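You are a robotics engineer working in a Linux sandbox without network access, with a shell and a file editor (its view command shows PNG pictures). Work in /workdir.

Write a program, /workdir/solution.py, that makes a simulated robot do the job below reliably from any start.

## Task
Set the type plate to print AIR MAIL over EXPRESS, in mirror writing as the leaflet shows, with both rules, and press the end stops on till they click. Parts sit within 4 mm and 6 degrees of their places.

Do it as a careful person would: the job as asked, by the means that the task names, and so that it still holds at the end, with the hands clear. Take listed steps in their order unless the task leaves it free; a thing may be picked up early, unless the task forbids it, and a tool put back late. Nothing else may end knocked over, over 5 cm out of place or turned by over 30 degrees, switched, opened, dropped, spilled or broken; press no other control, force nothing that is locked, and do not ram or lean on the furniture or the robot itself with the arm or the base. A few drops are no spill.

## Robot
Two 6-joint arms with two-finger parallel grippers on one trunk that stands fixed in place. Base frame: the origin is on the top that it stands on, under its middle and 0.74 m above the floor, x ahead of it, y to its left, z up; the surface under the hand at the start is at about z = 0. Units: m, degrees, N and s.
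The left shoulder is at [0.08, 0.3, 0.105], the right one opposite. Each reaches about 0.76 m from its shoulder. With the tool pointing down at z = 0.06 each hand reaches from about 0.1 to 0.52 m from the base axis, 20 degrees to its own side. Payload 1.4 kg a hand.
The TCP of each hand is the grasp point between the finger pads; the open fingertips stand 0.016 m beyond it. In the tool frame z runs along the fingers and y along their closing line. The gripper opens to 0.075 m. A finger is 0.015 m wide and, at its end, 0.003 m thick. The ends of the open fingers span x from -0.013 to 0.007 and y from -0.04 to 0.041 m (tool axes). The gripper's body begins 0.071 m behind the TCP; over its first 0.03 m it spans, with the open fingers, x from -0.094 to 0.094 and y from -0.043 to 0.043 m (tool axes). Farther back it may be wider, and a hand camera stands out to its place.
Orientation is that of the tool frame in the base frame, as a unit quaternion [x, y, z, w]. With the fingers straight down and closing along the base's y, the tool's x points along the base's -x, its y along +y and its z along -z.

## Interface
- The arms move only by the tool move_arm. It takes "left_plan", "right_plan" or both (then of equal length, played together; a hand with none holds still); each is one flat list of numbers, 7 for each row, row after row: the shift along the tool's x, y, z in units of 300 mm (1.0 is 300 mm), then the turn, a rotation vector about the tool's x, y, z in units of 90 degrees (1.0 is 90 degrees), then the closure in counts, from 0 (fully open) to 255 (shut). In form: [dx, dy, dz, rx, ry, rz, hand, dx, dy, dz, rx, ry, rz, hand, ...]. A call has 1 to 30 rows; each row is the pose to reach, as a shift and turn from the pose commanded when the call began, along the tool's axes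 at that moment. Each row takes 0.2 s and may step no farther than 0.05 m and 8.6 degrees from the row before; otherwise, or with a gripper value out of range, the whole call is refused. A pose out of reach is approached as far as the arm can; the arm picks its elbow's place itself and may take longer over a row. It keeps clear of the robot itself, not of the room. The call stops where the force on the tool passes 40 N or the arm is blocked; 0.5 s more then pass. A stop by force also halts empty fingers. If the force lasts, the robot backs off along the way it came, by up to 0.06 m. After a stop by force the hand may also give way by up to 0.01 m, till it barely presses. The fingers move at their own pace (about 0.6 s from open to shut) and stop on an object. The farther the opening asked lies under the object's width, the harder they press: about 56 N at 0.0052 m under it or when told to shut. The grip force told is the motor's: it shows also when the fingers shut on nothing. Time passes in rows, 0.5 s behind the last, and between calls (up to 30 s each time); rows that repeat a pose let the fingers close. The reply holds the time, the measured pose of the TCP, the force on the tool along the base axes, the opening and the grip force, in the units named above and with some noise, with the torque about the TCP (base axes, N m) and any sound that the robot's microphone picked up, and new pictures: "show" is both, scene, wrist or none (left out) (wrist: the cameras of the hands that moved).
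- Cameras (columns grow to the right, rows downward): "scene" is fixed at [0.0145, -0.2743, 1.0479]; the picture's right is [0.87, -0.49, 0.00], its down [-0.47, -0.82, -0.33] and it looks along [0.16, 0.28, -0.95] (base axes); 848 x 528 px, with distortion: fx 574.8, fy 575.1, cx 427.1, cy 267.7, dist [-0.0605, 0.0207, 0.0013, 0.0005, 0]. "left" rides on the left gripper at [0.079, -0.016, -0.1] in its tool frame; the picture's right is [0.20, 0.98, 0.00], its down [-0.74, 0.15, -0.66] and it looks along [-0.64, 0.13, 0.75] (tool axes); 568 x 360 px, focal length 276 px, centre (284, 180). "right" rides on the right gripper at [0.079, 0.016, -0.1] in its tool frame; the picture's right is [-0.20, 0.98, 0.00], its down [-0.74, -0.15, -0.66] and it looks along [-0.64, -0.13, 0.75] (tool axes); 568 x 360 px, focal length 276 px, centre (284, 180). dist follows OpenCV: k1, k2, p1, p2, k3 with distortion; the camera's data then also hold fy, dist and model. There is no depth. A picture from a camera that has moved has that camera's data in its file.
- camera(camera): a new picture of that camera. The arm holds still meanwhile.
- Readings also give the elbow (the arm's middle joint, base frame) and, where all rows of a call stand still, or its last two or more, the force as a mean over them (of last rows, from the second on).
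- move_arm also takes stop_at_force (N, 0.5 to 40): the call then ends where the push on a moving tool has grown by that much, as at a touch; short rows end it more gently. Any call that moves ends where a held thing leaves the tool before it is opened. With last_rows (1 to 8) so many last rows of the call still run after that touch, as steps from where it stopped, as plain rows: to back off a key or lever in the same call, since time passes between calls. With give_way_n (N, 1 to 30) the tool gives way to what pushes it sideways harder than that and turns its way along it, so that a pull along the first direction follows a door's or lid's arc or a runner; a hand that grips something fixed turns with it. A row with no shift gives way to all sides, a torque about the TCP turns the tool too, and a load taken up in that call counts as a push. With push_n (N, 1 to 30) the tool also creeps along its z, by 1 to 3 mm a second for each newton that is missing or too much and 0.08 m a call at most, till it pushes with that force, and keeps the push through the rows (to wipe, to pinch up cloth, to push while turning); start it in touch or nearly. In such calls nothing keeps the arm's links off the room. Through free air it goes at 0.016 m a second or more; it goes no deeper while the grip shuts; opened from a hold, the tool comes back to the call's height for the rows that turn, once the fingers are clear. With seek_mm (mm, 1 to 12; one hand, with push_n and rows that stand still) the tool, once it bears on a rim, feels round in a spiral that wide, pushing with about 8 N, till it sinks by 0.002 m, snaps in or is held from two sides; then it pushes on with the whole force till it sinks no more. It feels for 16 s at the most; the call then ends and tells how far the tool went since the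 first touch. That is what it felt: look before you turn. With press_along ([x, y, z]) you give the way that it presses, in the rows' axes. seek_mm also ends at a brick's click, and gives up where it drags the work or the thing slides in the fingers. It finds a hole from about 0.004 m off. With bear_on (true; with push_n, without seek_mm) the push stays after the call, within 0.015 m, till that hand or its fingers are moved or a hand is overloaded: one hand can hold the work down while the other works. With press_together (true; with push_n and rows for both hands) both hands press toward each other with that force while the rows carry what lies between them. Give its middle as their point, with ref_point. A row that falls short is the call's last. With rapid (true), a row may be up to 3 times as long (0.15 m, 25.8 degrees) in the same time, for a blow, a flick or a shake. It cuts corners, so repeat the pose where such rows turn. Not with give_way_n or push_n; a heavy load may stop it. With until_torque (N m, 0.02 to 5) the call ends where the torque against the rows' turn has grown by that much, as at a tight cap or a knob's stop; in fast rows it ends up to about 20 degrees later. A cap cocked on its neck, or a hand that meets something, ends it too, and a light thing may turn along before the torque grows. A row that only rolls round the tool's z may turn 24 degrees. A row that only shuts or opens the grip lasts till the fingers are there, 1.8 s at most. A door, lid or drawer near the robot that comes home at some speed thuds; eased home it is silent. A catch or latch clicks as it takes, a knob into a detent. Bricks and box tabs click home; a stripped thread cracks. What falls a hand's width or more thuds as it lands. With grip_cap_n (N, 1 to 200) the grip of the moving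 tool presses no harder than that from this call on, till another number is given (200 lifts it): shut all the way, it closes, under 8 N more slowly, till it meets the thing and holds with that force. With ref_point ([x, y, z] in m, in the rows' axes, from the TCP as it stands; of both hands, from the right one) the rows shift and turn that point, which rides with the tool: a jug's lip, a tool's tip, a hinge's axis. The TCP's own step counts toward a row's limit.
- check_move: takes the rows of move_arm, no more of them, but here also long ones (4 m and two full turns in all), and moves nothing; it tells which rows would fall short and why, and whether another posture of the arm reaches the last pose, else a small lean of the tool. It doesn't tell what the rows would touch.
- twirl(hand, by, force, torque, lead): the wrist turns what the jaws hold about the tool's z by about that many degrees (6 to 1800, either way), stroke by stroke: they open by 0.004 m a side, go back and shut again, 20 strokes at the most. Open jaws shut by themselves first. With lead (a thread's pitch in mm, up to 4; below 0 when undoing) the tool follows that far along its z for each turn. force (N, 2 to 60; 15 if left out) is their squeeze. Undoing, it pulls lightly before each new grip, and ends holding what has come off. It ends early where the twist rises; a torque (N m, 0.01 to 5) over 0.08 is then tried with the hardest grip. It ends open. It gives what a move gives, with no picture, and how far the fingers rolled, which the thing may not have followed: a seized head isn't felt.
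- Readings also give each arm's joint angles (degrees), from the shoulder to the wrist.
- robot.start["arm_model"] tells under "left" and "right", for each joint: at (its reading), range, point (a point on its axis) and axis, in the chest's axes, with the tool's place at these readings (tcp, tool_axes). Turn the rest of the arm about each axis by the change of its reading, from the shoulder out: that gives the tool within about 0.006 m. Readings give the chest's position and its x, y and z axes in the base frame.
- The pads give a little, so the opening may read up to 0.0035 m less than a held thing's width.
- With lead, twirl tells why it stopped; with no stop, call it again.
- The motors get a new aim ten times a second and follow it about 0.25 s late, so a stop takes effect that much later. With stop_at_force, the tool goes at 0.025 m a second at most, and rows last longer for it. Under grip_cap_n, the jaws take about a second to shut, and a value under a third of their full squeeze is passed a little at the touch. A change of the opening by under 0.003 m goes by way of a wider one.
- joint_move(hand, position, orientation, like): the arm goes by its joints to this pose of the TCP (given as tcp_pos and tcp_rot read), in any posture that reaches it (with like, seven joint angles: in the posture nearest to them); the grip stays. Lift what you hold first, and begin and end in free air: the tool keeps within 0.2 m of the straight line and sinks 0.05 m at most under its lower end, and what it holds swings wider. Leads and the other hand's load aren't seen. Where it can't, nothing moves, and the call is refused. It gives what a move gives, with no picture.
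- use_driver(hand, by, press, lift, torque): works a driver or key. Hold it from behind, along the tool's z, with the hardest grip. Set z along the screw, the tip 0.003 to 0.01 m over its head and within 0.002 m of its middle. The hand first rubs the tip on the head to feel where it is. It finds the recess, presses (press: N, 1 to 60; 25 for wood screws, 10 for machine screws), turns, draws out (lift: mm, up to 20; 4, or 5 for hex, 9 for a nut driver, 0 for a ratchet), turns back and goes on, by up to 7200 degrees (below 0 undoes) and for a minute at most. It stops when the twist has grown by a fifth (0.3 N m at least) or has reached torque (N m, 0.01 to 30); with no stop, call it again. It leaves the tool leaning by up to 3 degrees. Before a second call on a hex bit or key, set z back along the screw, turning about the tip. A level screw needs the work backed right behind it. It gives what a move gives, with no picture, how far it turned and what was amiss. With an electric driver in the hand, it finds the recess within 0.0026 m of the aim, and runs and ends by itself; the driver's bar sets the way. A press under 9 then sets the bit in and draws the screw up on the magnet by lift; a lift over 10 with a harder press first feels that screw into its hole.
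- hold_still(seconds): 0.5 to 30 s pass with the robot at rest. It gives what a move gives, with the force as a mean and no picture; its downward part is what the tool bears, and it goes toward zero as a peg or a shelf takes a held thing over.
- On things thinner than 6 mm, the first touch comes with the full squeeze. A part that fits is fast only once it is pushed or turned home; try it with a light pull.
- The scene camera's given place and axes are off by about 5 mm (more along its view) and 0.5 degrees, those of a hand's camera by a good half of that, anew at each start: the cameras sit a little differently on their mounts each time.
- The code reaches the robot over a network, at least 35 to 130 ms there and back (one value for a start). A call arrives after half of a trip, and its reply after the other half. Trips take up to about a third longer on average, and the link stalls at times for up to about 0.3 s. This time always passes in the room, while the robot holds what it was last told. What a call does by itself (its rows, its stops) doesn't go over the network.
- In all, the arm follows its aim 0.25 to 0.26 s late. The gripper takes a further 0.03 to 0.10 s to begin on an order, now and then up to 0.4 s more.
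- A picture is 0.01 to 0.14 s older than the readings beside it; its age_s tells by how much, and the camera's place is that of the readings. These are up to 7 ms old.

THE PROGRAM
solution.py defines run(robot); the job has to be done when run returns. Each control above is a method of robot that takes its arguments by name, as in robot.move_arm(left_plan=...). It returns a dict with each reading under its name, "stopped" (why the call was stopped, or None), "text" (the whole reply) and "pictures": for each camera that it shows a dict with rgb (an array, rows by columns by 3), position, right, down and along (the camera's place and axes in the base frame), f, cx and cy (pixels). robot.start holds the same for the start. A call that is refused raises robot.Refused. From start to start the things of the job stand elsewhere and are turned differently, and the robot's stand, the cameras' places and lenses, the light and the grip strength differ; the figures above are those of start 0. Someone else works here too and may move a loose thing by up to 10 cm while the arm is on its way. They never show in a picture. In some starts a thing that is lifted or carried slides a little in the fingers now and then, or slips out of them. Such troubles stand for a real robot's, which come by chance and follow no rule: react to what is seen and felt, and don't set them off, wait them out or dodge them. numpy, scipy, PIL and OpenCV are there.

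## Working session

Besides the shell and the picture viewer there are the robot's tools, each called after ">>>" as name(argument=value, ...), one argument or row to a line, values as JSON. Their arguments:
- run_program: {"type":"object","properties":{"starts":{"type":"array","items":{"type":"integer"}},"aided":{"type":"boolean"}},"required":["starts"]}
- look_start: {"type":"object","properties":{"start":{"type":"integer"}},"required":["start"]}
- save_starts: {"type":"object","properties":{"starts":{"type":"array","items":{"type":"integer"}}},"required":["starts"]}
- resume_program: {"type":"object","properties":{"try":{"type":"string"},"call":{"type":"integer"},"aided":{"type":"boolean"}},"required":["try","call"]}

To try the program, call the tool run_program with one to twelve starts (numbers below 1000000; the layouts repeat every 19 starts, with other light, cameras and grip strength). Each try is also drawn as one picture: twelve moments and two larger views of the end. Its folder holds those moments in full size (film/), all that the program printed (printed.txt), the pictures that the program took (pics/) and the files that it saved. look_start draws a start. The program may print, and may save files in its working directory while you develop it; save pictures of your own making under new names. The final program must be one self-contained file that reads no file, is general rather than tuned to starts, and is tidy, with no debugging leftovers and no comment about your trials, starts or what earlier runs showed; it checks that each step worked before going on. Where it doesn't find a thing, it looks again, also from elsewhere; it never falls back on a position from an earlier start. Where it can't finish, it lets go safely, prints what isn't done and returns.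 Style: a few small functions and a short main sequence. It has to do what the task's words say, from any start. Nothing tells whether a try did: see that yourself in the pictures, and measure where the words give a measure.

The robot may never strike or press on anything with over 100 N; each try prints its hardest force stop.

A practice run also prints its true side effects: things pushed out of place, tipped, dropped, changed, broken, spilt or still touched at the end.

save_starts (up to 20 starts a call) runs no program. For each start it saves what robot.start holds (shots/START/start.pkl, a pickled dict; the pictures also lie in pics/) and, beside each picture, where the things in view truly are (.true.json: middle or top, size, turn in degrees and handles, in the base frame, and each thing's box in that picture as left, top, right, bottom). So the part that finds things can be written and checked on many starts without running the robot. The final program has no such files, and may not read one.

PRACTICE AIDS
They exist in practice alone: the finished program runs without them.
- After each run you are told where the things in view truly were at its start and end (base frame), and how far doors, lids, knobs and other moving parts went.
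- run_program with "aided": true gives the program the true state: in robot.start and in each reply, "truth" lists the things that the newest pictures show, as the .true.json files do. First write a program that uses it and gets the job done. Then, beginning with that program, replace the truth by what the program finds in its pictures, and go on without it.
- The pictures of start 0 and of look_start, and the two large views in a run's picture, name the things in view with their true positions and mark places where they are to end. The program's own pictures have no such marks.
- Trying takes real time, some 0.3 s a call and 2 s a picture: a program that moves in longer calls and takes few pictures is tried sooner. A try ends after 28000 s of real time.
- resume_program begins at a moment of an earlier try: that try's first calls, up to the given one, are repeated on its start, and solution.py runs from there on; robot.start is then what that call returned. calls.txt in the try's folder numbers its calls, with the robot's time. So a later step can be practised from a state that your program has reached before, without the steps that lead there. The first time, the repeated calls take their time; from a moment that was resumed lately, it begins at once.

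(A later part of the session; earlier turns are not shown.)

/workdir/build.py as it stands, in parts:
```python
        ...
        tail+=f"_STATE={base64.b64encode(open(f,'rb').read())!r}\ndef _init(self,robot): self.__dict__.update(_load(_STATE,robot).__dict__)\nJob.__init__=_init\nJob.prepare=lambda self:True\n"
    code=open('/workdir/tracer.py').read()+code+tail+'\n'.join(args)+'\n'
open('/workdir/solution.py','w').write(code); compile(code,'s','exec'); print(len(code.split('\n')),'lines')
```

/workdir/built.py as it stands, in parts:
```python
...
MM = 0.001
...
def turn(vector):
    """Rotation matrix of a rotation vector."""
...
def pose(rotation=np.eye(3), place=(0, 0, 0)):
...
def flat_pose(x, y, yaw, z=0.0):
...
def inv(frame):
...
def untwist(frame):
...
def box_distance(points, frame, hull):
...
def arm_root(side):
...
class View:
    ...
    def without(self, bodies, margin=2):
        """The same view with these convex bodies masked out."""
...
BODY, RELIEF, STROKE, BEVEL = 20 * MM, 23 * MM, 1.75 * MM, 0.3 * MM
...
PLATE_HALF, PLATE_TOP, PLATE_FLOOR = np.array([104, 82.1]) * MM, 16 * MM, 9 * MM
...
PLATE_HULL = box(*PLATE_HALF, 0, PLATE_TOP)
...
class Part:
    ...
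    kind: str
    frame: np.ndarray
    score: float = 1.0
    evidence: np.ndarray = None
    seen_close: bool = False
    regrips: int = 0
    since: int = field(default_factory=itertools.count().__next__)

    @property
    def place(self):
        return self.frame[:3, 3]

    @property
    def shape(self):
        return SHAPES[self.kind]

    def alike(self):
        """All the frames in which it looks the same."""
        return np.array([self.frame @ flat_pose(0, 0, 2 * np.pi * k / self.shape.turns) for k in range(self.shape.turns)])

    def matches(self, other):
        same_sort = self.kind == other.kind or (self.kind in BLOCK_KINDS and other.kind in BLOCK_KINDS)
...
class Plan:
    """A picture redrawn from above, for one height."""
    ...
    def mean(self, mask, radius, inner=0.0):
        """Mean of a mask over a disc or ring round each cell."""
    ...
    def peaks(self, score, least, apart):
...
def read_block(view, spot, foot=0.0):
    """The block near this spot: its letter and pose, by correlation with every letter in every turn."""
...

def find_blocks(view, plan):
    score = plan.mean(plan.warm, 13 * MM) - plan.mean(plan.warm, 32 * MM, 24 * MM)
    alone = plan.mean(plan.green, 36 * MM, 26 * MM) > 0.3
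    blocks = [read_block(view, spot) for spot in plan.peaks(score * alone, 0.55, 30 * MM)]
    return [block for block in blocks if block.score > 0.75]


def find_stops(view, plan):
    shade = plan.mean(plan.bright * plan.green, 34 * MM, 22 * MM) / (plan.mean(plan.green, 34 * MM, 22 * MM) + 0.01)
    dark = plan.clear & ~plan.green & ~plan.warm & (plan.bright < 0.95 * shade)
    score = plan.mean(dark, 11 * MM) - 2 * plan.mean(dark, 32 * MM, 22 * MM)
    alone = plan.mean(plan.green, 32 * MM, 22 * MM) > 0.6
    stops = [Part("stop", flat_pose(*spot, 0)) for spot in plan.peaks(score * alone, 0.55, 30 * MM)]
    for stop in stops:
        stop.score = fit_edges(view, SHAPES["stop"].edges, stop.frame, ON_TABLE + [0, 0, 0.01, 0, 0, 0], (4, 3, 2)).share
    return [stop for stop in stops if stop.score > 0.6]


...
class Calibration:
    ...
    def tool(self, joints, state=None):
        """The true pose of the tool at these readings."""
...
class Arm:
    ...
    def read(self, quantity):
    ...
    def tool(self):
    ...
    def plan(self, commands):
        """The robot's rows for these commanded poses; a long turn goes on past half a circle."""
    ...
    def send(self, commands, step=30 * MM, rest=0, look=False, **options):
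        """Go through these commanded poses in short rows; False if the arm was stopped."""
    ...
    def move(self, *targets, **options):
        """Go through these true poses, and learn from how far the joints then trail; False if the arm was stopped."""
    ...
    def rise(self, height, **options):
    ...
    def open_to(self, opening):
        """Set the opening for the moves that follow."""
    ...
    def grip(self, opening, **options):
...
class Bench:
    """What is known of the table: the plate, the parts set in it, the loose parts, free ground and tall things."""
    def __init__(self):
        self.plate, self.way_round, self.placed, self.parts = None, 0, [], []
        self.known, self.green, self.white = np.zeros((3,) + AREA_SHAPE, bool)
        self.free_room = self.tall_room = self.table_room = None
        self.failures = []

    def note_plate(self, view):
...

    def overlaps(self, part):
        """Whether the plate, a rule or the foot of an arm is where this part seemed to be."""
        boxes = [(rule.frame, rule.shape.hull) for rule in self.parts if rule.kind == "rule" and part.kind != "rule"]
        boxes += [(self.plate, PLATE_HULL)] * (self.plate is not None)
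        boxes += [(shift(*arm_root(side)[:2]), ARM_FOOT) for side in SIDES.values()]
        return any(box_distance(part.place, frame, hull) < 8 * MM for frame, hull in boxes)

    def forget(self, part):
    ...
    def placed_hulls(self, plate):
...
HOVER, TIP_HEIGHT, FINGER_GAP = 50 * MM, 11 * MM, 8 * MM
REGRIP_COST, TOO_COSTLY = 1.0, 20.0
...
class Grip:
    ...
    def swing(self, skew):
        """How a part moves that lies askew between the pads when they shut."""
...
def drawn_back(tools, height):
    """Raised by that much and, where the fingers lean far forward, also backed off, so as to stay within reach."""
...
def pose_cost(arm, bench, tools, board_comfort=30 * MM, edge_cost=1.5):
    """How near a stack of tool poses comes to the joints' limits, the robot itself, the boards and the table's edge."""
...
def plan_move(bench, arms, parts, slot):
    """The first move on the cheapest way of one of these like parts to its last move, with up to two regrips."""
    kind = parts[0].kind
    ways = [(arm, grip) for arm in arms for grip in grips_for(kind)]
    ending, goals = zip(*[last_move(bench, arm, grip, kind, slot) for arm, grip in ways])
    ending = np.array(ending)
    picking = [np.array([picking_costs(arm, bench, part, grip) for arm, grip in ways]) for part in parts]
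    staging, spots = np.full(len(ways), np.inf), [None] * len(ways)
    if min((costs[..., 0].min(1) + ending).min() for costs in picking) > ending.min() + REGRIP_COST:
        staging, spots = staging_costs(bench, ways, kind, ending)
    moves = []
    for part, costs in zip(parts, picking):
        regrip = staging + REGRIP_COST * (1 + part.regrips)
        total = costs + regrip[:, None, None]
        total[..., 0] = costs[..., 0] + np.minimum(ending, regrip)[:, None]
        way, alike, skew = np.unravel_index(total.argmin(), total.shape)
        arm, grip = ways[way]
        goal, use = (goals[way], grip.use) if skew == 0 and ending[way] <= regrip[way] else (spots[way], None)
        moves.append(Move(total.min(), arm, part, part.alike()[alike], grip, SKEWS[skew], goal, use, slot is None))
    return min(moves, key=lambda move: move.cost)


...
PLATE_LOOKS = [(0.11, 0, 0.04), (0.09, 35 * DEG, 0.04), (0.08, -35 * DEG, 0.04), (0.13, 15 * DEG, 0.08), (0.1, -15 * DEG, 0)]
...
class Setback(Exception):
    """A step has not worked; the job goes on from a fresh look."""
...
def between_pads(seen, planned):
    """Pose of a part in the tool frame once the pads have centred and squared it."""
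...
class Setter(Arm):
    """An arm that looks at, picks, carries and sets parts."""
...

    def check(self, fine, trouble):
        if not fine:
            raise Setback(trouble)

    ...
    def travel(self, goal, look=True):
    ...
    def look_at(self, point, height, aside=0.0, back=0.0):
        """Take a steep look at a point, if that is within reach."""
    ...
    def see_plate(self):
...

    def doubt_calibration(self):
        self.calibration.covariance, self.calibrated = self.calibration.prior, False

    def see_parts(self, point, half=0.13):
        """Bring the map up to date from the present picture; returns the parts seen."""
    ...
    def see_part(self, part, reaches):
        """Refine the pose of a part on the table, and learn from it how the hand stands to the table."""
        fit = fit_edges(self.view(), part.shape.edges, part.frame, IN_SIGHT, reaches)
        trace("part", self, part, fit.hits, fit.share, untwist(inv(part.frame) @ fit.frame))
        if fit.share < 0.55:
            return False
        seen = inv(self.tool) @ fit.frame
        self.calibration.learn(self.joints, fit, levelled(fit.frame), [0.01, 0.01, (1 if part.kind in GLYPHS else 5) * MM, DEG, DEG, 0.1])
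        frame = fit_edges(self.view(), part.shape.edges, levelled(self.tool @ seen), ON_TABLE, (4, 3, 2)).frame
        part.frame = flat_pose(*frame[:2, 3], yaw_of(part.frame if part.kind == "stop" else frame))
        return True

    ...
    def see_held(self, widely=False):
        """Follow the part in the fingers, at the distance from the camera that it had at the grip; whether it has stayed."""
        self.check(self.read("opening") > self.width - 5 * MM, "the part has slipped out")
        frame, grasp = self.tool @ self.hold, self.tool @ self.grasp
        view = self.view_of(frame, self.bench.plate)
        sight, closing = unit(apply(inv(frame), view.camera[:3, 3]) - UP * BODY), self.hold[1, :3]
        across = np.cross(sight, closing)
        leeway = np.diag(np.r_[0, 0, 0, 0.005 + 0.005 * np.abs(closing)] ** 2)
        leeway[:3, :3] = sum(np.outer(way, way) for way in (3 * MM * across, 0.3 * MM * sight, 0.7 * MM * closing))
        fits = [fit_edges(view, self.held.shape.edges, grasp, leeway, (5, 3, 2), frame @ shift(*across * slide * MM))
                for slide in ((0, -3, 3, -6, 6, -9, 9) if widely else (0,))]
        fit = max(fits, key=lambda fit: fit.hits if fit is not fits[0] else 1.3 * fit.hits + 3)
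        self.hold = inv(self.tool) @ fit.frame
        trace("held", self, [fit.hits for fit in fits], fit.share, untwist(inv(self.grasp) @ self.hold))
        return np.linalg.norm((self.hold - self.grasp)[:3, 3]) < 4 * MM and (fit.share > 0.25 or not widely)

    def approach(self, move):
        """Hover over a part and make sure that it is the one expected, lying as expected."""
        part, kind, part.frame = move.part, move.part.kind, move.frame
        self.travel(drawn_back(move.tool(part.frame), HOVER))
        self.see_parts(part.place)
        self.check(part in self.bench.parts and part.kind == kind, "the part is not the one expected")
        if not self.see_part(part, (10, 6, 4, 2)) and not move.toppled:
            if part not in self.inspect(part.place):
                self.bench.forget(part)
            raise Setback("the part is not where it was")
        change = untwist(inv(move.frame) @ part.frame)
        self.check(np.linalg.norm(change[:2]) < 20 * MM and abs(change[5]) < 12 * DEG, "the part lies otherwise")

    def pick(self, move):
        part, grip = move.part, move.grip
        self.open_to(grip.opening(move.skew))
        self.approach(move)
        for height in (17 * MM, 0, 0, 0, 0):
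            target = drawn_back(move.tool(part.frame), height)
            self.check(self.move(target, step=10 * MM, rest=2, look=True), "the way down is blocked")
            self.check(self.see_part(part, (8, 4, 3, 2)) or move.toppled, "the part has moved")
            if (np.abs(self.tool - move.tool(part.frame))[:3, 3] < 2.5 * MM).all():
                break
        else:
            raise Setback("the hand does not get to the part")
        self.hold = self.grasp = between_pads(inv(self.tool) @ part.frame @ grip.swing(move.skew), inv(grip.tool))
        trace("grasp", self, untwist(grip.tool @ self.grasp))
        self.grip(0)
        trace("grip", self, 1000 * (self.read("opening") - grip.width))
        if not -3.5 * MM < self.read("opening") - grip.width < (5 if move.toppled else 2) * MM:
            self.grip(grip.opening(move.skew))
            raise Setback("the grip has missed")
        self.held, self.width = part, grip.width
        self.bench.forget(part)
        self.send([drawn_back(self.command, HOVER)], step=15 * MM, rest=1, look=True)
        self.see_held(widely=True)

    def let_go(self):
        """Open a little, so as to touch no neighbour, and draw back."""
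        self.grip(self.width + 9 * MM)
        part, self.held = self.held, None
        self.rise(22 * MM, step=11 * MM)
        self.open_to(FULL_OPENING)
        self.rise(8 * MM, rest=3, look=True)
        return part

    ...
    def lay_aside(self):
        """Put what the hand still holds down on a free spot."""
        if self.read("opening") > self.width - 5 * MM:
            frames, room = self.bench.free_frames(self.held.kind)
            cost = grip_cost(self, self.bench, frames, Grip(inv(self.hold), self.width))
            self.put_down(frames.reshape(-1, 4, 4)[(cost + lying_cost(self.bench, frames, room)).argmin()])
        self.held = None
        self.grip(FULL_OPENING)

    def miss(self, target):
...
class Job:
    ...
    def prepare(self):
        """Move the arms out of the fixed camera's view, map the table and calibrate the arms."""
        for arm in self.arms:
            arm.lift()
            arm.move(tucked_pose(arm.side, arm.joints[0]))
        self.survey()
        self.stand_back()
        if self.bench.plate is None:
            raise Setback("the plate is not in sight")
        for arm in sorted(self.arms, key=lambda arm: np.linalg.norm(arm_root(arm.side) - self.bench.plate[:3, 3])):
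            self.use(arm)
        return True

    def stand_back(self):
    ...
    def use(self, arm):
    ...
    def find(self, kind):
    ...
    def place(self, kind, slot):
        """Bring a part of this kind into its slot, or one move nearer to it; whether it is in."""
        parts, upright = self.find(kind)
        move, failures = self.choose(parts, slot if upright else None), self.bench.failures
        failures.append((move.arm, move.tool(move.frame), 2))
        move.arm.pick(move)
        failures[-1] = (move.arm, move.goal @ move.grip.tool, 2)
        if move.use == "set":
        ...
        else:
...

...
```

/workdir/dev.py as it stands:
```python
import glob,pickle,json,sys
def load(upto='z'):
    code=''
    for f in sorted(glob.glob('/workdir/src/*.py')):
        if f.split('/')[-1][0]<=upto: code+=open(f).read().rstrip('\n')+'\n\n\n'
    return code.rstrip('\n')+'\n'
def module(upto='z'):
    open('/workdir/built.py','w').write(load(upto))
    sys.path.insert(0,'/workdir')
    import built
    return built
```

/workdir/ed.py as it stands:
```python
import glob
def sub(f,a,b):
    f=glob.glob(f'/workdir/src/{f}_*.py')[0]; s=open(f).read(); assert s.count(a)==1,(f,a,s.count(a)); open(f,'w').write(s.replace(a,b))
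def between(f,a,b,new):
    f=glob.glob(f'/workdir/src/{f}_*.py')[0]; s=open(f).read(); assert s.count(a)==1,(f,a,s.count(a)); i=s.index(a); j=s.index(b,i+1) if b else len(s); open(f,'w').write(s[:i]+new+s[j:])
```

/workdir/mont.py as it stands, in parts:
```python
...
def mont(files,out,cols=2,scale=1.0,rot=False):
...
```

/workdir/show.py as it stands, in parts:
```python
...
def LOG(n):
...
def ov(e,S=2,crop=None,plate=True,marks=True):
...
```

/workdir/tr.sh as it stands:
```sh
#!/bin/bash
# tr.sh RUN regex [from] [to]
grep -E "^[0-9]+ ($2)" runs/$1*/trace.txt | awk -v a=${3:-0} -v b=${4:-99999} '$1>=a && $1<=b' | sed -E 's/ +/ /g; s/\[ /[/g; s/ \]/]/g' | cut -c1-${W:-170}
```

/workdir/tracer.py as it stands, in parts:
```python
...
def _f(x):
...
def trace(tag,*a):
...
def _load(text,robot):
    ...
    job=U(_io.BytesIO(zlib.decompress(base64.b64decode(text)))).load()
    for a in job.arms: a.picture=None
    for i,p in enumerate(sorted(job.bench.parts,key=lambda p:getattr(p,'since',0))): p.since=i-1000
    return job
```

```bash
cd /workdir && python3 - <<'E'
from ed import *
between('e','def find_blocks(view, plan):','def find_stops(','''def find_blocks(view, plan, foot=0.0):
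    """Blocks on the table or, if their foot is higher, on the plate, where they may lie aslant."""
    score = plan.mean(plan.warm, 13 * MM) - plan.mean(plan.warm, 32 * MM, 24 * MM)
    alone = foot > 0 or plan.mean(plan.green, 36 * MM, 26 * MM) > 0.3
    blocks = [read_block(view, spot, foot) for spot in plan.peaks(score * alone, 0.55, 30 * MM)]
    return [block for block in blocks if block.score > (0.6 if foot else 0.75)]


''')
sub('e','''    def alike(self):''','''    @property
    def astray(self):
        """Whether it has fallen on the plate."""
        return self.place[2] > 0

    def alike(self):''')
sub('h','''        self.failures = []
''','''        self.failures, self.dropped = [], False
''')
sub('h','''    def overlaps(self, part):''','''    def note_strays(self, view):
        """Map the blocks that have fallen on the plate; whether there are any."""
        view, foot = view.without(self.placed_hulls(self.plate)), PLATE_FLOOR + 2 * MM
        found = find_blocks(view, Plan(view, self.plate[:3, 3], 0.13, 2 * MM, foot + 0.6 * BODY), foot)
        strays = [part for part in found if box_distance(part.place, self.plate, PLATE_HULL) < 8 * MM]
        self.parts = [part for part in self.parts if not part.astray] + strays
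        return bool(strays)

    def overlaps(self, part):''')
sub('h','''* (self.plate is not None)
''','''* (self.plate is not None and not part.astray)
''')
sub('i','''    if min((costs[..., 0].min(1) + ending).min() for costs in picking) > ending.min() + REGRIP_COST:''','''    direct = ending + (np.inf if parts[0].astray else 0)
    if min((costs[..., 0].min(1) + direct).min() for costs in picking) > ending.min() + REGRIP_COST:''')
sub('i','np.minimum(ending, regrip)[:, None]','np.minimum(direct, regrip)[:, None]')
sub('i','skew == 0 and ending[way] <= regrip[way]','skew == 0 and direct[way] <= regrip[way]')
sub('j','''        """Refine the pose of a part on the table, and learn from it how the hand stands to the table."""
''','''        """Refine the pose of a part on the table, and learn from it how the hand stands to the table."""
        if part.astray:
            return False
''')
sub('j','''.argmin()])
        self.held = None
''','''.argmin()])
        else:
            self.held, self.bench.dropped = None, True
''')
sub('j','''    def doubt_calibration(self):''','''    def check_plate(self):
        """Look at the plate from several sides for a block that has fallen on it."""
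        for height, aside, back in PLATE_LOOKS[:3]:
            if self.look_at(self.bench.plate[:3, 3], height, aside, back):
                self.see_plate()
                if self.bench.note_strays(self.view()):
                    return
        self.bench.dropped = False

    def doubt_calibration(self):''')
sub('k','''        for arm in sorted(self.arms, key=lambda arm: np.linalg.norm(arm_root(arm.side) - self.bench.plate[:3, 3])):
            self.use(arm)
        return True
''','''        for arm in self.nearest_first(self.bench.plate[:3, 3]):
            self.use(arm)
        return True

    def nearest_first(self, point):
        return sorted(self.arms, key=lambda arm: np.linalg.norm(arm_root(arm.side) - point))
''')
sub('k','''        """Bring a part of this kind into its slot, or one move nearer to it; whether it is in."""
        parts, upright = self.find(kind)
''','''        """Bring a part of this kind into its slot, or one move nearer to it; whether it is in."""
        if self.bench.dropped:
            self.use(self.nearest_first(self.bench.plate[:3, 3])[0]).check_plate()
        strays = [part for part in self.bench.parts if part.astray]
        parts, upright = (strays[:1], False) if strays else self.find(kind)
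''')
s=open('tracer.py').read()
s=s.replace("    for a in job.arms: a.picture=None\n","    for a in job.arms: a.picture=None\n    job.bench.__dict__.setdefault('dropped',False)\n")
open('tracer.py','w').write(s)
E
cat > e9.py <<'E'
_set=Setter.set_in; _rng=np.random.default_rng(SEED); _done=set()
def set_in(self,slot):
    key=len(self.bench.placed)
    if key in DROPS and key not in _done:
        _done.add(key)
        for _ in range(50):
            u=_rng.uniform(-1,1,4); at=self.bench.plate@flat_pose(u[0]*.09,u[1]*.07,u[2]*.9,.05)@pose(turn((0,u[3]*.4,0)))
            if pose_cost(self,self.bench,(at@inv(self.hold))[None])[0]<.3: break
        self.travel(at@inv(self.hold)); self.grip(.05); self.rise(.03); self.grip(0); print('drop',key,self.held.kind,(u[:2]*[90,70]).round())
        raise Setback('dropped')
    return _set(self,slot)
Setter.set_in=set_in
_ns=Bench.note_strays
def ns(self,view):
    r=_ns(self,view); print('  strays',*[_f(p)+' %.2f'%p.score for p in self.parts if p.astray]); return r
Bench.note_strays=lambda s,v:(lambda r:(trace('strays',*[p for p in s.parts if p.astray],*[p.score for p in s.parts if p.astray]),r)[1])(_ns(s,v))
E
python3 build.py "SEED=1;DROPS=range(15)" "$(cat e9.py)"
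```

```text
1903 lines
```

>>> run_program(
  starts=[0,9],
)

```text
start 0: the program ran to its end; ended at 1870 s after 695 calls; force stops 0; side effects: none; picture: runs/041_start0/film.png
truly, at the start (base frame, m): type plate middle [0.31, 0.0, 0.011], turned -90.0 degrees; letter a type block middle [0.433, 0.103, 0.012], turned -48.0 degrees; letter i type block middle [0.332, -0.412, 0.012], turned 22.0 degrees; letter r type block middle [0.269, 0.234, 0.012], turned -133.0 degrees; blank type block middle [0.427, -0.328, 0.01], turned 73.0 degrees; letter m type block middle [0.19, 0.047, 0.012], turned 34.0 degrees; letter a type block middle [0.419, 0.274, 0.012], turned -14.0 degrees; letter i type block middle [0.467, 0.351, 0.012], turned -58.0 degrees; letter l type block middle [0.232, 0.163, 0.012], turned -139.0 degrees; letter e type block middle [0.382, -0.359, 0.012], turned -10.0 degrees; letter x type block middle [0.453, 0.017, 0.012], turned 150.0 degrees; letter p type block middle [0.173, -0.117, 0.012], turned 129.0 degrees; letter r type block middle [0.255, 0.359, 0.012], turned -62.0 degrees; letter e type block middle [0.501, -0.072, 0.012], turned 25.0 degrees; letter s type block middle [0.225, -0.23, 0.012], turned 123.0 degrees; letter s type block middle [0.397, -0.23, 0.012], turned 25.0 degrees
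truly, at the end (base frame, m): type plate middle [0.31, 0.0, 0.011], turned -90.0 degrees; letter a type block middle [0.336, -0.082, 0.021], turned -90.0 degrees; letter i type block middle [0.172, -0.044, 0.012], turned 91.0 degrees; letter r type block middle [0.336, -0.042, 0.021], turned -90.0 degrees; blank type block middle [0.336, -0.022, 0.019], turned 90.0 degrees; letter m type block middle [0.375, -0.082, 0.031], turned -88.0 degrees; letter a type block middle [0.419, 0.274, 0.012], turned -14.0 degrees; letter i type block middle [0.336, -0.062, 0.021], turned -90.0 degrees; letter l type block middle [0.232, 0.163, 0.012], turned -139.0 degrees; letter e type block middle [0.382, -0.359, 0.012], turned -10.0 degrees; letter x type block middle [0.453, 0.017, 0.012], turned 150.0 degrees; letter p type block middle [0.173, -0.117, 0.012], turned 129.0 degrees; letter r type block middle [0.131, 0.037, 0.012], turned -120.0 degrees; letter e type block middle [0.501, -0.072, 0.012], turned 25.0 degrees; letter s type block middle [0.225, -0.23, 0.012], turned 123.0 degrees; letter s type block middle [0.397, -0.23, 0.012], turned 25.0 degrees
drop 0 A [-34. -11.]
Setback: dropped.
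drop 1 I [  9. -66.]
Setback: dropped.
drop 2 R [-31.  40.]
Setback: dropped.
Setback: the grip has missed.
drop 3 blank [ 45. -31.]
Setback: dropped.
drop 4 M [83. 31.]
Setback: dropped.
Setback: the grip has missed.
Setback: the grip has missed.
Setback: the part is not the one expected.
Setback: the part is not the one expected.
Setback: the grip has missed.
Giving up: no M is found.
Not set: M, A, I, L, E, X, P, R, E, S, S, rule, rule, stop, stop

start 9: the program ran to its end; ended at 2255 s after 1050 calls; force stops 0; side effects: none; picture: runs/041_start9/film.png
truly, at the start (base frame, m): type plate middle [0.36, 0.25, 0.011], turned -90.0 degrees; letter a type block middle [0.446, 0.609, 0.012], turned 42.0 degrees; letter i type block middle [0.307, 0.098, 0.012], turned 60.0 degrees; letter r type block middle [0.247, 0.378, 0.012], turned -103.0 degrees; blank type block middle [0.361, -0.151, 0.01], turned 40.0 degrees; letter m type block middle [0.261, 0.432, 0.012], turned 38.0 degrees; letter a type block middle [0.141, 0.427, 0.012], turned 18.0 degrees; letter i type block middle [0.344, 0.438, 0.012], turned 149.0 degrees; letter l type block middle [0.307, 0.491, 0.012], turned 139.0 degrees; letter e type block middle [0.194, 0.266, 0.012], turned -161.0 degrees; letter x type block middle [0.405, 0.425, 0.012], turned 124.0 degrees; letter p type block middle [0.488, 0.087, 0.012], turned 109.0 degrees; letter r type block middle [0.438, 0.556, 0.012], turned -86.0 degrees; letter e type block middle [0.503, 0.161, 0.012], turned -21.0 degrees; letter s type block middle [0.186, 0.098, 0.012], turned -32.0 degrees; letter s type block middle [0.407, 0.016, 0.012], turned 43.0 degrees
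truly, at the end (base frame, m): type plate middle [0.36, 0.25, 0.011], turned -90.0 degrees; letter a type block middle [0.386, 0.268, 0.021], turned -90.0 degrees; letter i type block middle [0.386, 0.288, 0.021], turned 90.0 degrees; letter r type block middle [0.211, 0.371, 0.012], turned -60.0 degrees; blank type block middle [0.386, 0.228, 0.019], turned -90.0 degrees; letter m type block middle [0.386, 0.248, 0.021], turned -90.0 degrees; letter a type block middle [0.386, 0.168, 0.021], turned -90.0 degrees; letter i type block middle [0.386, 0.188, 0.021], turned 90.0 degrees; letter l type block middle [0.386, 0.308, 0.021], turned -90.0 degrees; letter e type block middle [0.194, 0.266, 0.012], turned -161.0 degrees; letter x type block middle [0.362, 0.184, 0.035], turned 90.0 degrees; letter p type block middle [0.488, 0.087, 0.012], turned 109.0 degrees; letter r type block middle [0.386, 0.208, 0.021], turned -90.0 degrees; letter e type block middle [0.334, 0.178, 0.021], turned -90.0 degrees; letter s type block middle [0.186, 0.098, 0.012], turned -32.0 degrees; letter s type block middle [0.407, 0.016, 0.012], turned 43.0 degrees
drop 0 A [-34. -11.]
Setback: dropped.
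drop 1 I [  9. -66.]
Setback: dropped.
drop 2 R [-31.  40.]
Setback: dropped.
drop 3 blank [ 45. -31.]
Setback: dropped.
Setback: the grip has missed.
drop 4 M [83. 31.]
Setback: dropped.
Setback: the part is not the one expected.
Setback: the part lies otherwise.
Setback: the grip has missed.
Setback: the part lies otherwise.
Setback: the hand does not get to the part.
Setback: the grip has missed.
Setback: the part is not the one expected.
Setback: the part is not the one expected.
Setback: the part lies otherwise.
Setback: the grip has missed.
Setback: the grip has missed.
Setback: the part is not the one expected.
Setback: the grip has missed.
Setback: the part is not the one expected.
drop 5 A [-61.  66.]
Setback: dropped.
drop 6 I [22. 39.]
Setback: dropped.
drop 7 L [-83.   4.]
Setback: dropped.
Setback: the hand does not get to the part.
Setback: the hand does not get to the part.
Setback: the hand does not get to the part.
Setback: the hand does not get to the part.
drop 8 E [25. 49.]
Setback: dropped.
drop 9 X [61.  1.]
Setback: dropped.
Giving up: no X is found.
Not set: X, P, R, E, S, S, rule, rule, stop, stop
```

```bash
cd /workdir && python3 sm.py 041 | sed 's/!![0-9]* dropped!!/D/g; s/the part //g'
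```

```text
041_start0 15:A/l D 27:A/l> 38:A/r 65:I/r D 77:I/l> 88:I/l 124:R/l D 136:end/l> !!139 the grip has missed!! 143:end/l> 154:R/r 181:blank/r D 193:side/l> 205:blank/l 235:M/l D 247:M/r> !!250 the grip has missed!! 254:M/l> !!257 the grip has missed!! 265:end/r@ 274:M/r> !!275 is not the one expected!! 278:M/l> !!279 is not the one expected!! 282:blank/l>$4.92 !!288 the grip has missed!!
041_start9 15:A/l D 27:end/l> 38:A/l> 46:A/l 73:I/l D 85:I/l> 96:I/l 123:R/l D 135:side/l> 146:R/l 171:blank/r> 179:blank/l D 191:end/l> !!194 the grip has missed!! 198:blank/l> 209:blank/l 233:M/l D 245:end/l> !!246 is not the one expected!! 252:end/l> !!254 lies otherwise!! 260:end/l> !!263 the grip has missed!! 269:end/l> !!271 lies otherwise!! 277:end/l> !!284 the hand does not get to the part!! 290:end/l>$5.20 !!293 the grip has missed!! 299:end/l> !!300 is not the one expected!! 306:end/l> !!307 is not the one expected!! 313:end/l> !!315 lies otherwise!! 321:end/l>$5.59 !!324 the grip has missed!! 330:end/l> !!333 the grip has missed!! 339:end/l> 350:side/l>$10.27 !!351 is not the one expected!! 353:end/l@ !!361 the grip has missed!! 363:end/l@ !!364 is not the one expected!! 366:side/l@ 374:M/l 398:side/l> 406:side/l@ 414:end/l@ 422:A/l D 434:side/l> 446:side/l@ 454:A/l 490:I/l D 507:end/l@ 515:I/l 516:I/l> 524:I/l 548:L/l D 562:blank/l> !!563 the hand does not get to the part!! 567:side/l> !!568 the hand does not get to the part!! 572:side/l> !!573 the hand does not get to the part!! 577:side/l> !!578 the hand does not get to the part!! 582:side/l> 594:side/l@ 602:L/l 626:E/l D 638:E/l> 649:E/l 682:X/l D
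```

```bash
cd /workdir && W=120 ./tr.sh 041_start9 "strays|move|setback|grip " 240 296;  W=120 ./tr.sh 041_start9 "strays|move|setback|grip " 555 584; W=120 ./tr.sh 041_start0 "strays|move|setback|grip " 133 150;  python3 - <<'E'
from show import *
ims=[]
for run,ns in (('041_start9',(244,562,191,27)),('041_start0',(136,247))):
    L=LOG(run)
    for n in ns:
        e=[e for e in L[:n] if e['tag']=='plate'][-1]; ims.append(ov(e,1,None,marks=False))
mont(ims,'v/m.png',3)
E
```

```text
240 setback dropped
244 strays on end(0.437,0.175,150) 0.7392227
245 move on end cost 2.10 left (0.437,0.175,150) lean 25 w 20 mid 0 skew 0 None spot (0.525,0.225,60)
246 setback the part is not the one expected
249 strays
251 strays on end(0.435,0.173,130) 0.7941737
252 move on end cost 2.10 left (0.435,0.173,130) lean 25 w 20 mid 0 skew 0 None spot (0.525,0.225,60)
254 setback the part lies otherwise
257 strays
259 strays on end(0.433,0.172,-120) 0.787776
260 move on end cost 2.10 left (0.433,0.172,-120) lean 25 w 20 mid 0 skew 0 None spot (0.300,0.405,-60)
262 grip L t=590.0 7.00
263 setback the grip has missed
266 strays
268 strays on end(0.433,0.171,130) 0.7871228
269 move on end cost 2.10 left (0.433,0.171,130) lean 25 w 20 mid 3 skew 0 None spot (0.300,0.405,-60)
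271 setback the part lies otherwise
274 strays
276 strays on end(0.432,0.171,-125) 0.8168662
277 move on end cost 2.12 left (0.432,0.171,-125) lean 15 w 20 mid 0 skew 0 None spot (0.300,0.405,-60)
284 setback the hand does not get to the part
287 strays
289 strays on end(0.434,0.172,125) 0.77830946
290 move on end cost 5.20 left (0.434,0.172,125) lean 15 w 20 mid 3 skew 0 None spot (0.300,0.405,-60)
292 grip L t=665.2 12.10
293 setback the grip has missed
296 strays
555 setback dropped
559 strays
561 strays blank(0.369,0.311,0) 0.79668355
562 move blank cost 2.09 left (0.369,0.311,0) lean 25 w 20 mid 0 skew 0 None spot (0.210,0.180,-90)
563 setback the hand does not get to the part
566 strays on side(0.370,0.312,60) 0.7124156
567 move on side cost 2.24 left (0.370,0.312,60) lean 15 w 20 mid 0 skew 0 None spot (0.300,0.405,60)
568 setback the hand does not get to the part
571 strays on side(0.370,0.311,60) 0.69685996
572 move on side cost 2.72 left (0.370,0.311,60) lean 25 w 20 mid 0 skew 0 None spot (0.525,0.225,60)
573 setback the hand does not get to the part
576 strays on side(0.372,0.310,105) 0.73243374
577 move on side cost 2.09 left (0.372,0.310,105) lean 25 w 28 mid 3 skew 0 None spot (0.210,0.180,60)
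578 setback the hand does not get to the part
581 strays on side(0.372,0.309,100) 0.7300244
582 move on side cost 2.12 left (0.372,0.309,100) lean 15 w 28 mid 3 skew 0 None spot (0.210,0.180,-120)
584 grip L t=1425.9 -0.70
135 strays on end(0.332,0.040,-20) 0.74501187
136 move on end cost 2.12 left (0.332,0.040,-20) lean 25 w 20 mid 0 skew 0 None spot (0.165,0.135,90)
138 grip L t=304.2 5.80
139 setback the grip has missed
142 strays on end(0.331,0.040,-10) 0.7720021
143 move on end cost 2.12 left (0.331,0.040,-10) lean 25 w 20 mid 0 skew 0 None spot (0.165,0.135,90)
145 grip L t=333.1 2.40
149 strays
```

View /workdir/v/m.png

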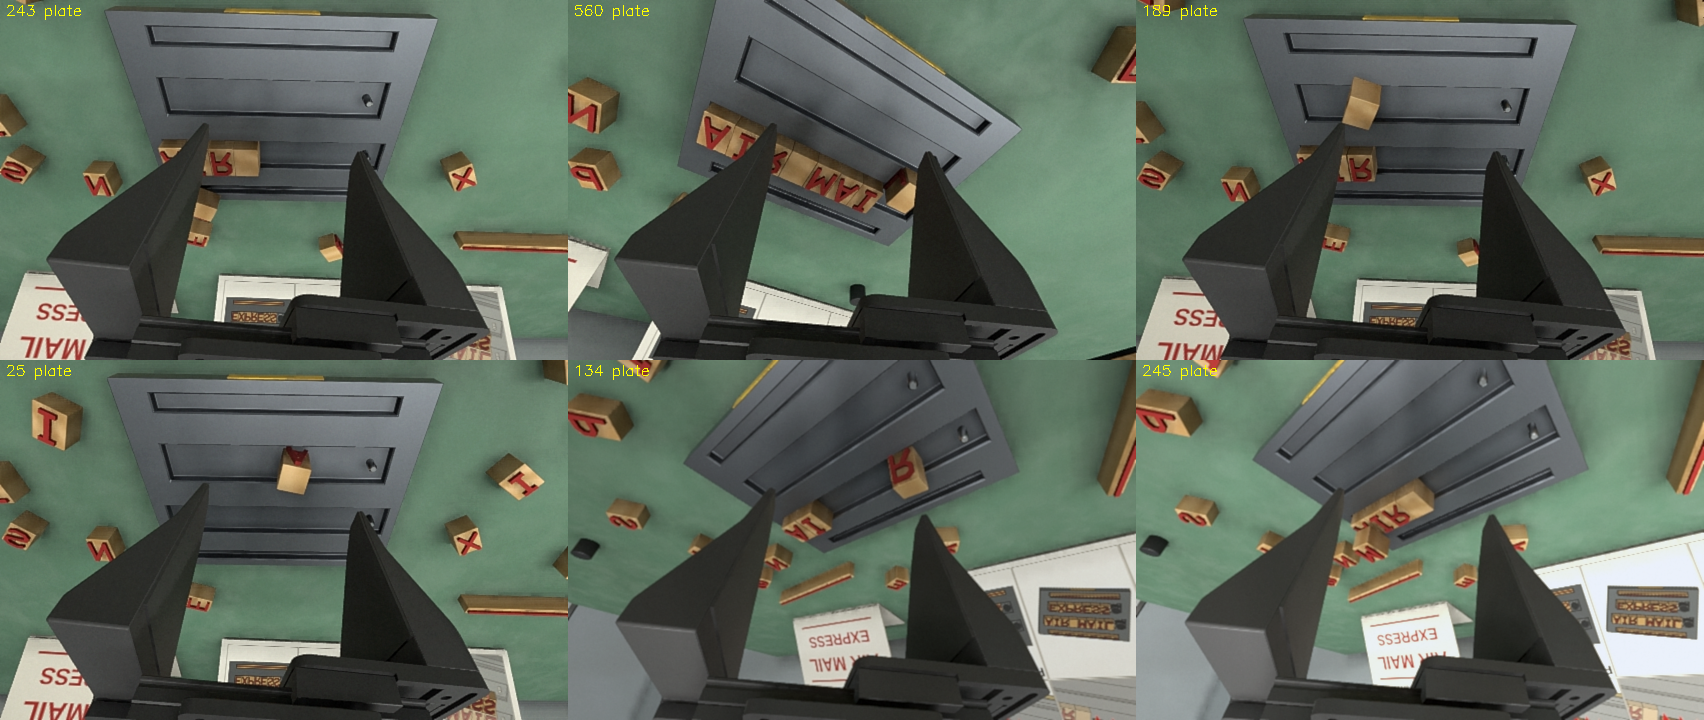

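```bash
cd /workdir && python3 - <<'E'
from ed import *
between('h','    def note_strays(self, view):','    def overlaps(','''    def find_strays(self, view):
        """The blocks that have fallen on the plate."""
        view, foot = view.without(self.placed_hulls(self.plate)), PLATE_FLOOR + 2 * MM
        found = find_blocks(view, Plan(view, self.plate[:3, 3], 0.13, 2 * MM, foot + 0.6 * BODY), foot)
        return [part for part in found if box_distance(part.place, self.plate, PLATE_HULL) < 5 * MM]

''')
sub('h','''* (self.plate is not None and not part.astray)
''','''* (self.plate is not None)
''')
between('j','    def check_plate(self):','    def doubt_calibration(','''    def strays_from(self, point, *look):
        if not self.look_at(point, *look):
            return []
        self.see_plate()
        return self.bench.find_strays(self.view())

    def find_stray(self):
        """Look at the plate from several sides for a block that has fallen on it, then at that block from above."""
        for look in PLATE_LOOKS[:3]:
            for stray in self.strays_from(self.bench.plate[:3, 3], *look):
                for part in self.strays_from(stray.place, 0.085, look[1], 0.02):
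                    self.bench.parts = [other for other in self.bench.parts if not other.matches(part)]
                    return part
        return None

''')
sub('j','''        self.see_parts(part.place)
        self.check(part in''','''        if part.astray:
            return
        self.see_parts(part.place)
        self.check(part in''')
between('j','    def pick(self, move):','    def let_go(','''    def descend(self, move):
        """Bring the open fingers round the part by sight; the pose of a toppled one is known only roughly."""
        for height in (17 * MM, 0, 0, 0, 0):
            target = drawn_back(move.tool(move.part.frame), height)
            self.check(self.move(target, step=10 * MM, rest=2, look=True), "the way down is blocked")
            self.check(self.see_part(move.part, (8, 4, 3, 2)) or move.toppled, "the part has moved")
            if (np.abs(self.tool - move.tool(move.part.frame))[:3, 3] < 2.5 * MM).all():
                return
        self.check(move.part.astray, "the hand does not get to the part")

    def pick(self, move):
        part, grip = move.part, move.grip
        opening = grip.opening(move.skew) + 10 * MM * part.astray
        self.open_to(opening)
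        self.approach(move)
        self.descend(move)
        self.hold = self.grasp = between_pads(inv(self.tool) @ part.frame @ grip.swing(move.skew), inv(grip.tool))
        trace("grasp", self, untwist(grip.tool @ self.grasp))
        self.grip(0)
        trace("grip", self, 1000 * (self.read("opening") - grip.width))
        self.width = self.read("opening") + MM
        if abs(self.width - grip.width) > (14 if move.toppled else 3) * MM:
            self.grip(opening)
            raise Setback("the grip has missed")
        self.held = part
        self.bench.forget(part)
        self.send([drawn_back(self.command, HOVER)], step=15 * MM, rest=1, look=True)
        self.see_held(widely=True)

''')
sub('j','''self.read("opening") > self.width - 5 * MM, "the part has slipped out")''','''self.holding, "the part has slipped out")''')
sub('j','''        if self.read("opening") > self.width - 5 * MM:
            frames''','''        if self.holding:
            frames''')
sub('j','''    def check(self, fine, trouble):''','''    @property
    def holding(self):
        return self.read("opening") > min(self.width, 2 * self.held.shape.half.min()) - 5 * MM

    def check(self, fine, trouble):''')
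sub('k','''        if self.bench.dropped:
            self.use(self.nearest_first(self.bench.plate[:3, 3])[0]).check_plate()
        strays = [part for part in self.bench.parts if part.astray]
        parts, upright = (strays[:1], False) if strays else self.find(kind)
''','''        stray = self.bench.dropped and self.use(self.nearest_first(self.bench.plate[:3, 3])[0]).find_stray()
        self.bench.dropped = bool(stray)
        parts, upright = ([stray], False) if stray else self.find(kind)
''')
s=open('e9.py').read()
s=s[:s.index('_ns=')].replace("[0]<.3: break","[0]<.3 and all(np.linalg.norm((self.bench.plate@p.frame-at)[:2,3])>.032 for p in self.bench.placed): break")
open('e9.py','w').write(s)
E
python3 build.py "SEED=2;DROPS=range(15)" "$(cat e9.py)"
```

```text
1913 lines
```

```bash
cd /workdir && ls && wc -l src/*.py && cat e9.py && cat build.py && cat header.txt
```

```text
__pycache__
ba.pkl
blk.py
build.py
built.py
cal0.pkl
cal10.pkl
cal5.pkl
dev.py
ds_way.pkl
e1.py
e2.py
e3.py
e4.py
e5.py
e6.py
e7.py
e8.py
e9.py
ed.py
exp.py
exp2.py
fin.py
glyphs.pkl
header.txt
ld.py
mont.py
o0.txt
o10.txt
o5.txt
pics
runs
shots
show.py
sm.py
solution.py
src
src_bak1
src_bak2
src_bak3
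st.py
start0
t1.py
t10.py
t11.py
t12.py
t13.py
t14.py
t15.py
t16.py
t17.py
t18.py
t19.py
t2.py
t20.py
t21.py
t22.py
t23.py
t24.py
t25.py
t26.py
t27.py
t28.py
t29.py
t3.py
t30.py
t31.py
t32.py
t33.py
t34.py
t35.py
t36.py
t37.py
t38.py
t4.py
t40.py
t41.py
t42.py
t43.py
t44.py
t45.py
t46.py
t47.py
t5.py
t50.py
t51.py
t52.py
t53.py
t54.py
t55.py
t56.py
t57.py
t58.py
t6.py
t60.py
t7.py
t8.py
t9.py
texts.txt
tr.sh
tracer.py
u.py
v
   90 src/a_geom.py
   55 src/b_kin.py
  152 src/c_view.py
  212 src/d_shapes.py
  220 src/e_find.py
  187 src/g_arm.py
  139 src/h_bench.py
  271 src/i_plan.py
  341 src/j_hand.py
  160 src/k_job.py
 1827 total
_set=Setter.set_in; _rng=np.random.default_rng(SEED); _done=set()
def set_in(self,slot):
    key=len(self.bench.placed)
    if key in DROPS and key not in _done:
        _done.add(key)
        for _ in range(50):
            u=_rng.uniform(-1,1,4); at=self.bench.plate@flat_pose(u[0]*.09,u[1]*.07,u[2]*.9,.05)@pose(turn((0,u[3]*.4,0)))
            if pose_cost(self,self.bench,(at@inv(self.hold))[None])[0]<.3 and all(np.linalg.norm((self.bench.plate@p.frame-at)[:2,3])>.032 for p in self.bench.placed): break
        self.travel(at@inv(self.hold)); self.grip(.05); self.rise(.03); self.grip(0); print('drop',key,self.held.kind,(u[:2]*[90,70]).round())
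        raise Setback('dropped')
    return _set(self,slot)
Setter.set_in=set_in
import dev,sys,re,glob,base64
code=dev.load(); args=sys.argv[1:]
if 'final' in args:
    code=open('/workdir/header.txt').read()+re.sub(r'(?m)^ *trace\(.*\n','',code)
else:
    tail='''
_run,_place=run,Job.place
def run(robot): _run(_Count(robot))
def _p(self,kind,*a): _save(self,kind); return _place(self,kind,*a)
Job.place=_p
'''
    if args and args[0]=='resume':
        f=glob.glob(f'/workdir/runs/{args[1]}*/state_{int(args[2]):04d}*')[0]; args=args[3:]
        tail+=f"_STATE={base64.b64encode(open(f,'rb').read())!r}\ndef _init(self,robot): self.__dict__.update(_load(_STATE,robot).__dict__)\nJob.__init__=_init\nJob.prepare=lambda self:True\n"
    code=open('/workdir/tracer.py').read()+code+tail+'\n'.join(args)+'\n'
open('/workdir/solution.py','w').write(code); compile(code,'s','exec'); print(len(code.split('\n')),'lines')
"""Sets a stamp's type plate: AIR MAIL over EXPRESS in mirror writing, both rules, then the end stops.

The fixed camera maps the table. The hand cameras read each part, calibrate the arms against the plate and
guide every pick and every placing. A part that cannot be set with the first grip is put down and taken anew.
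"""
```

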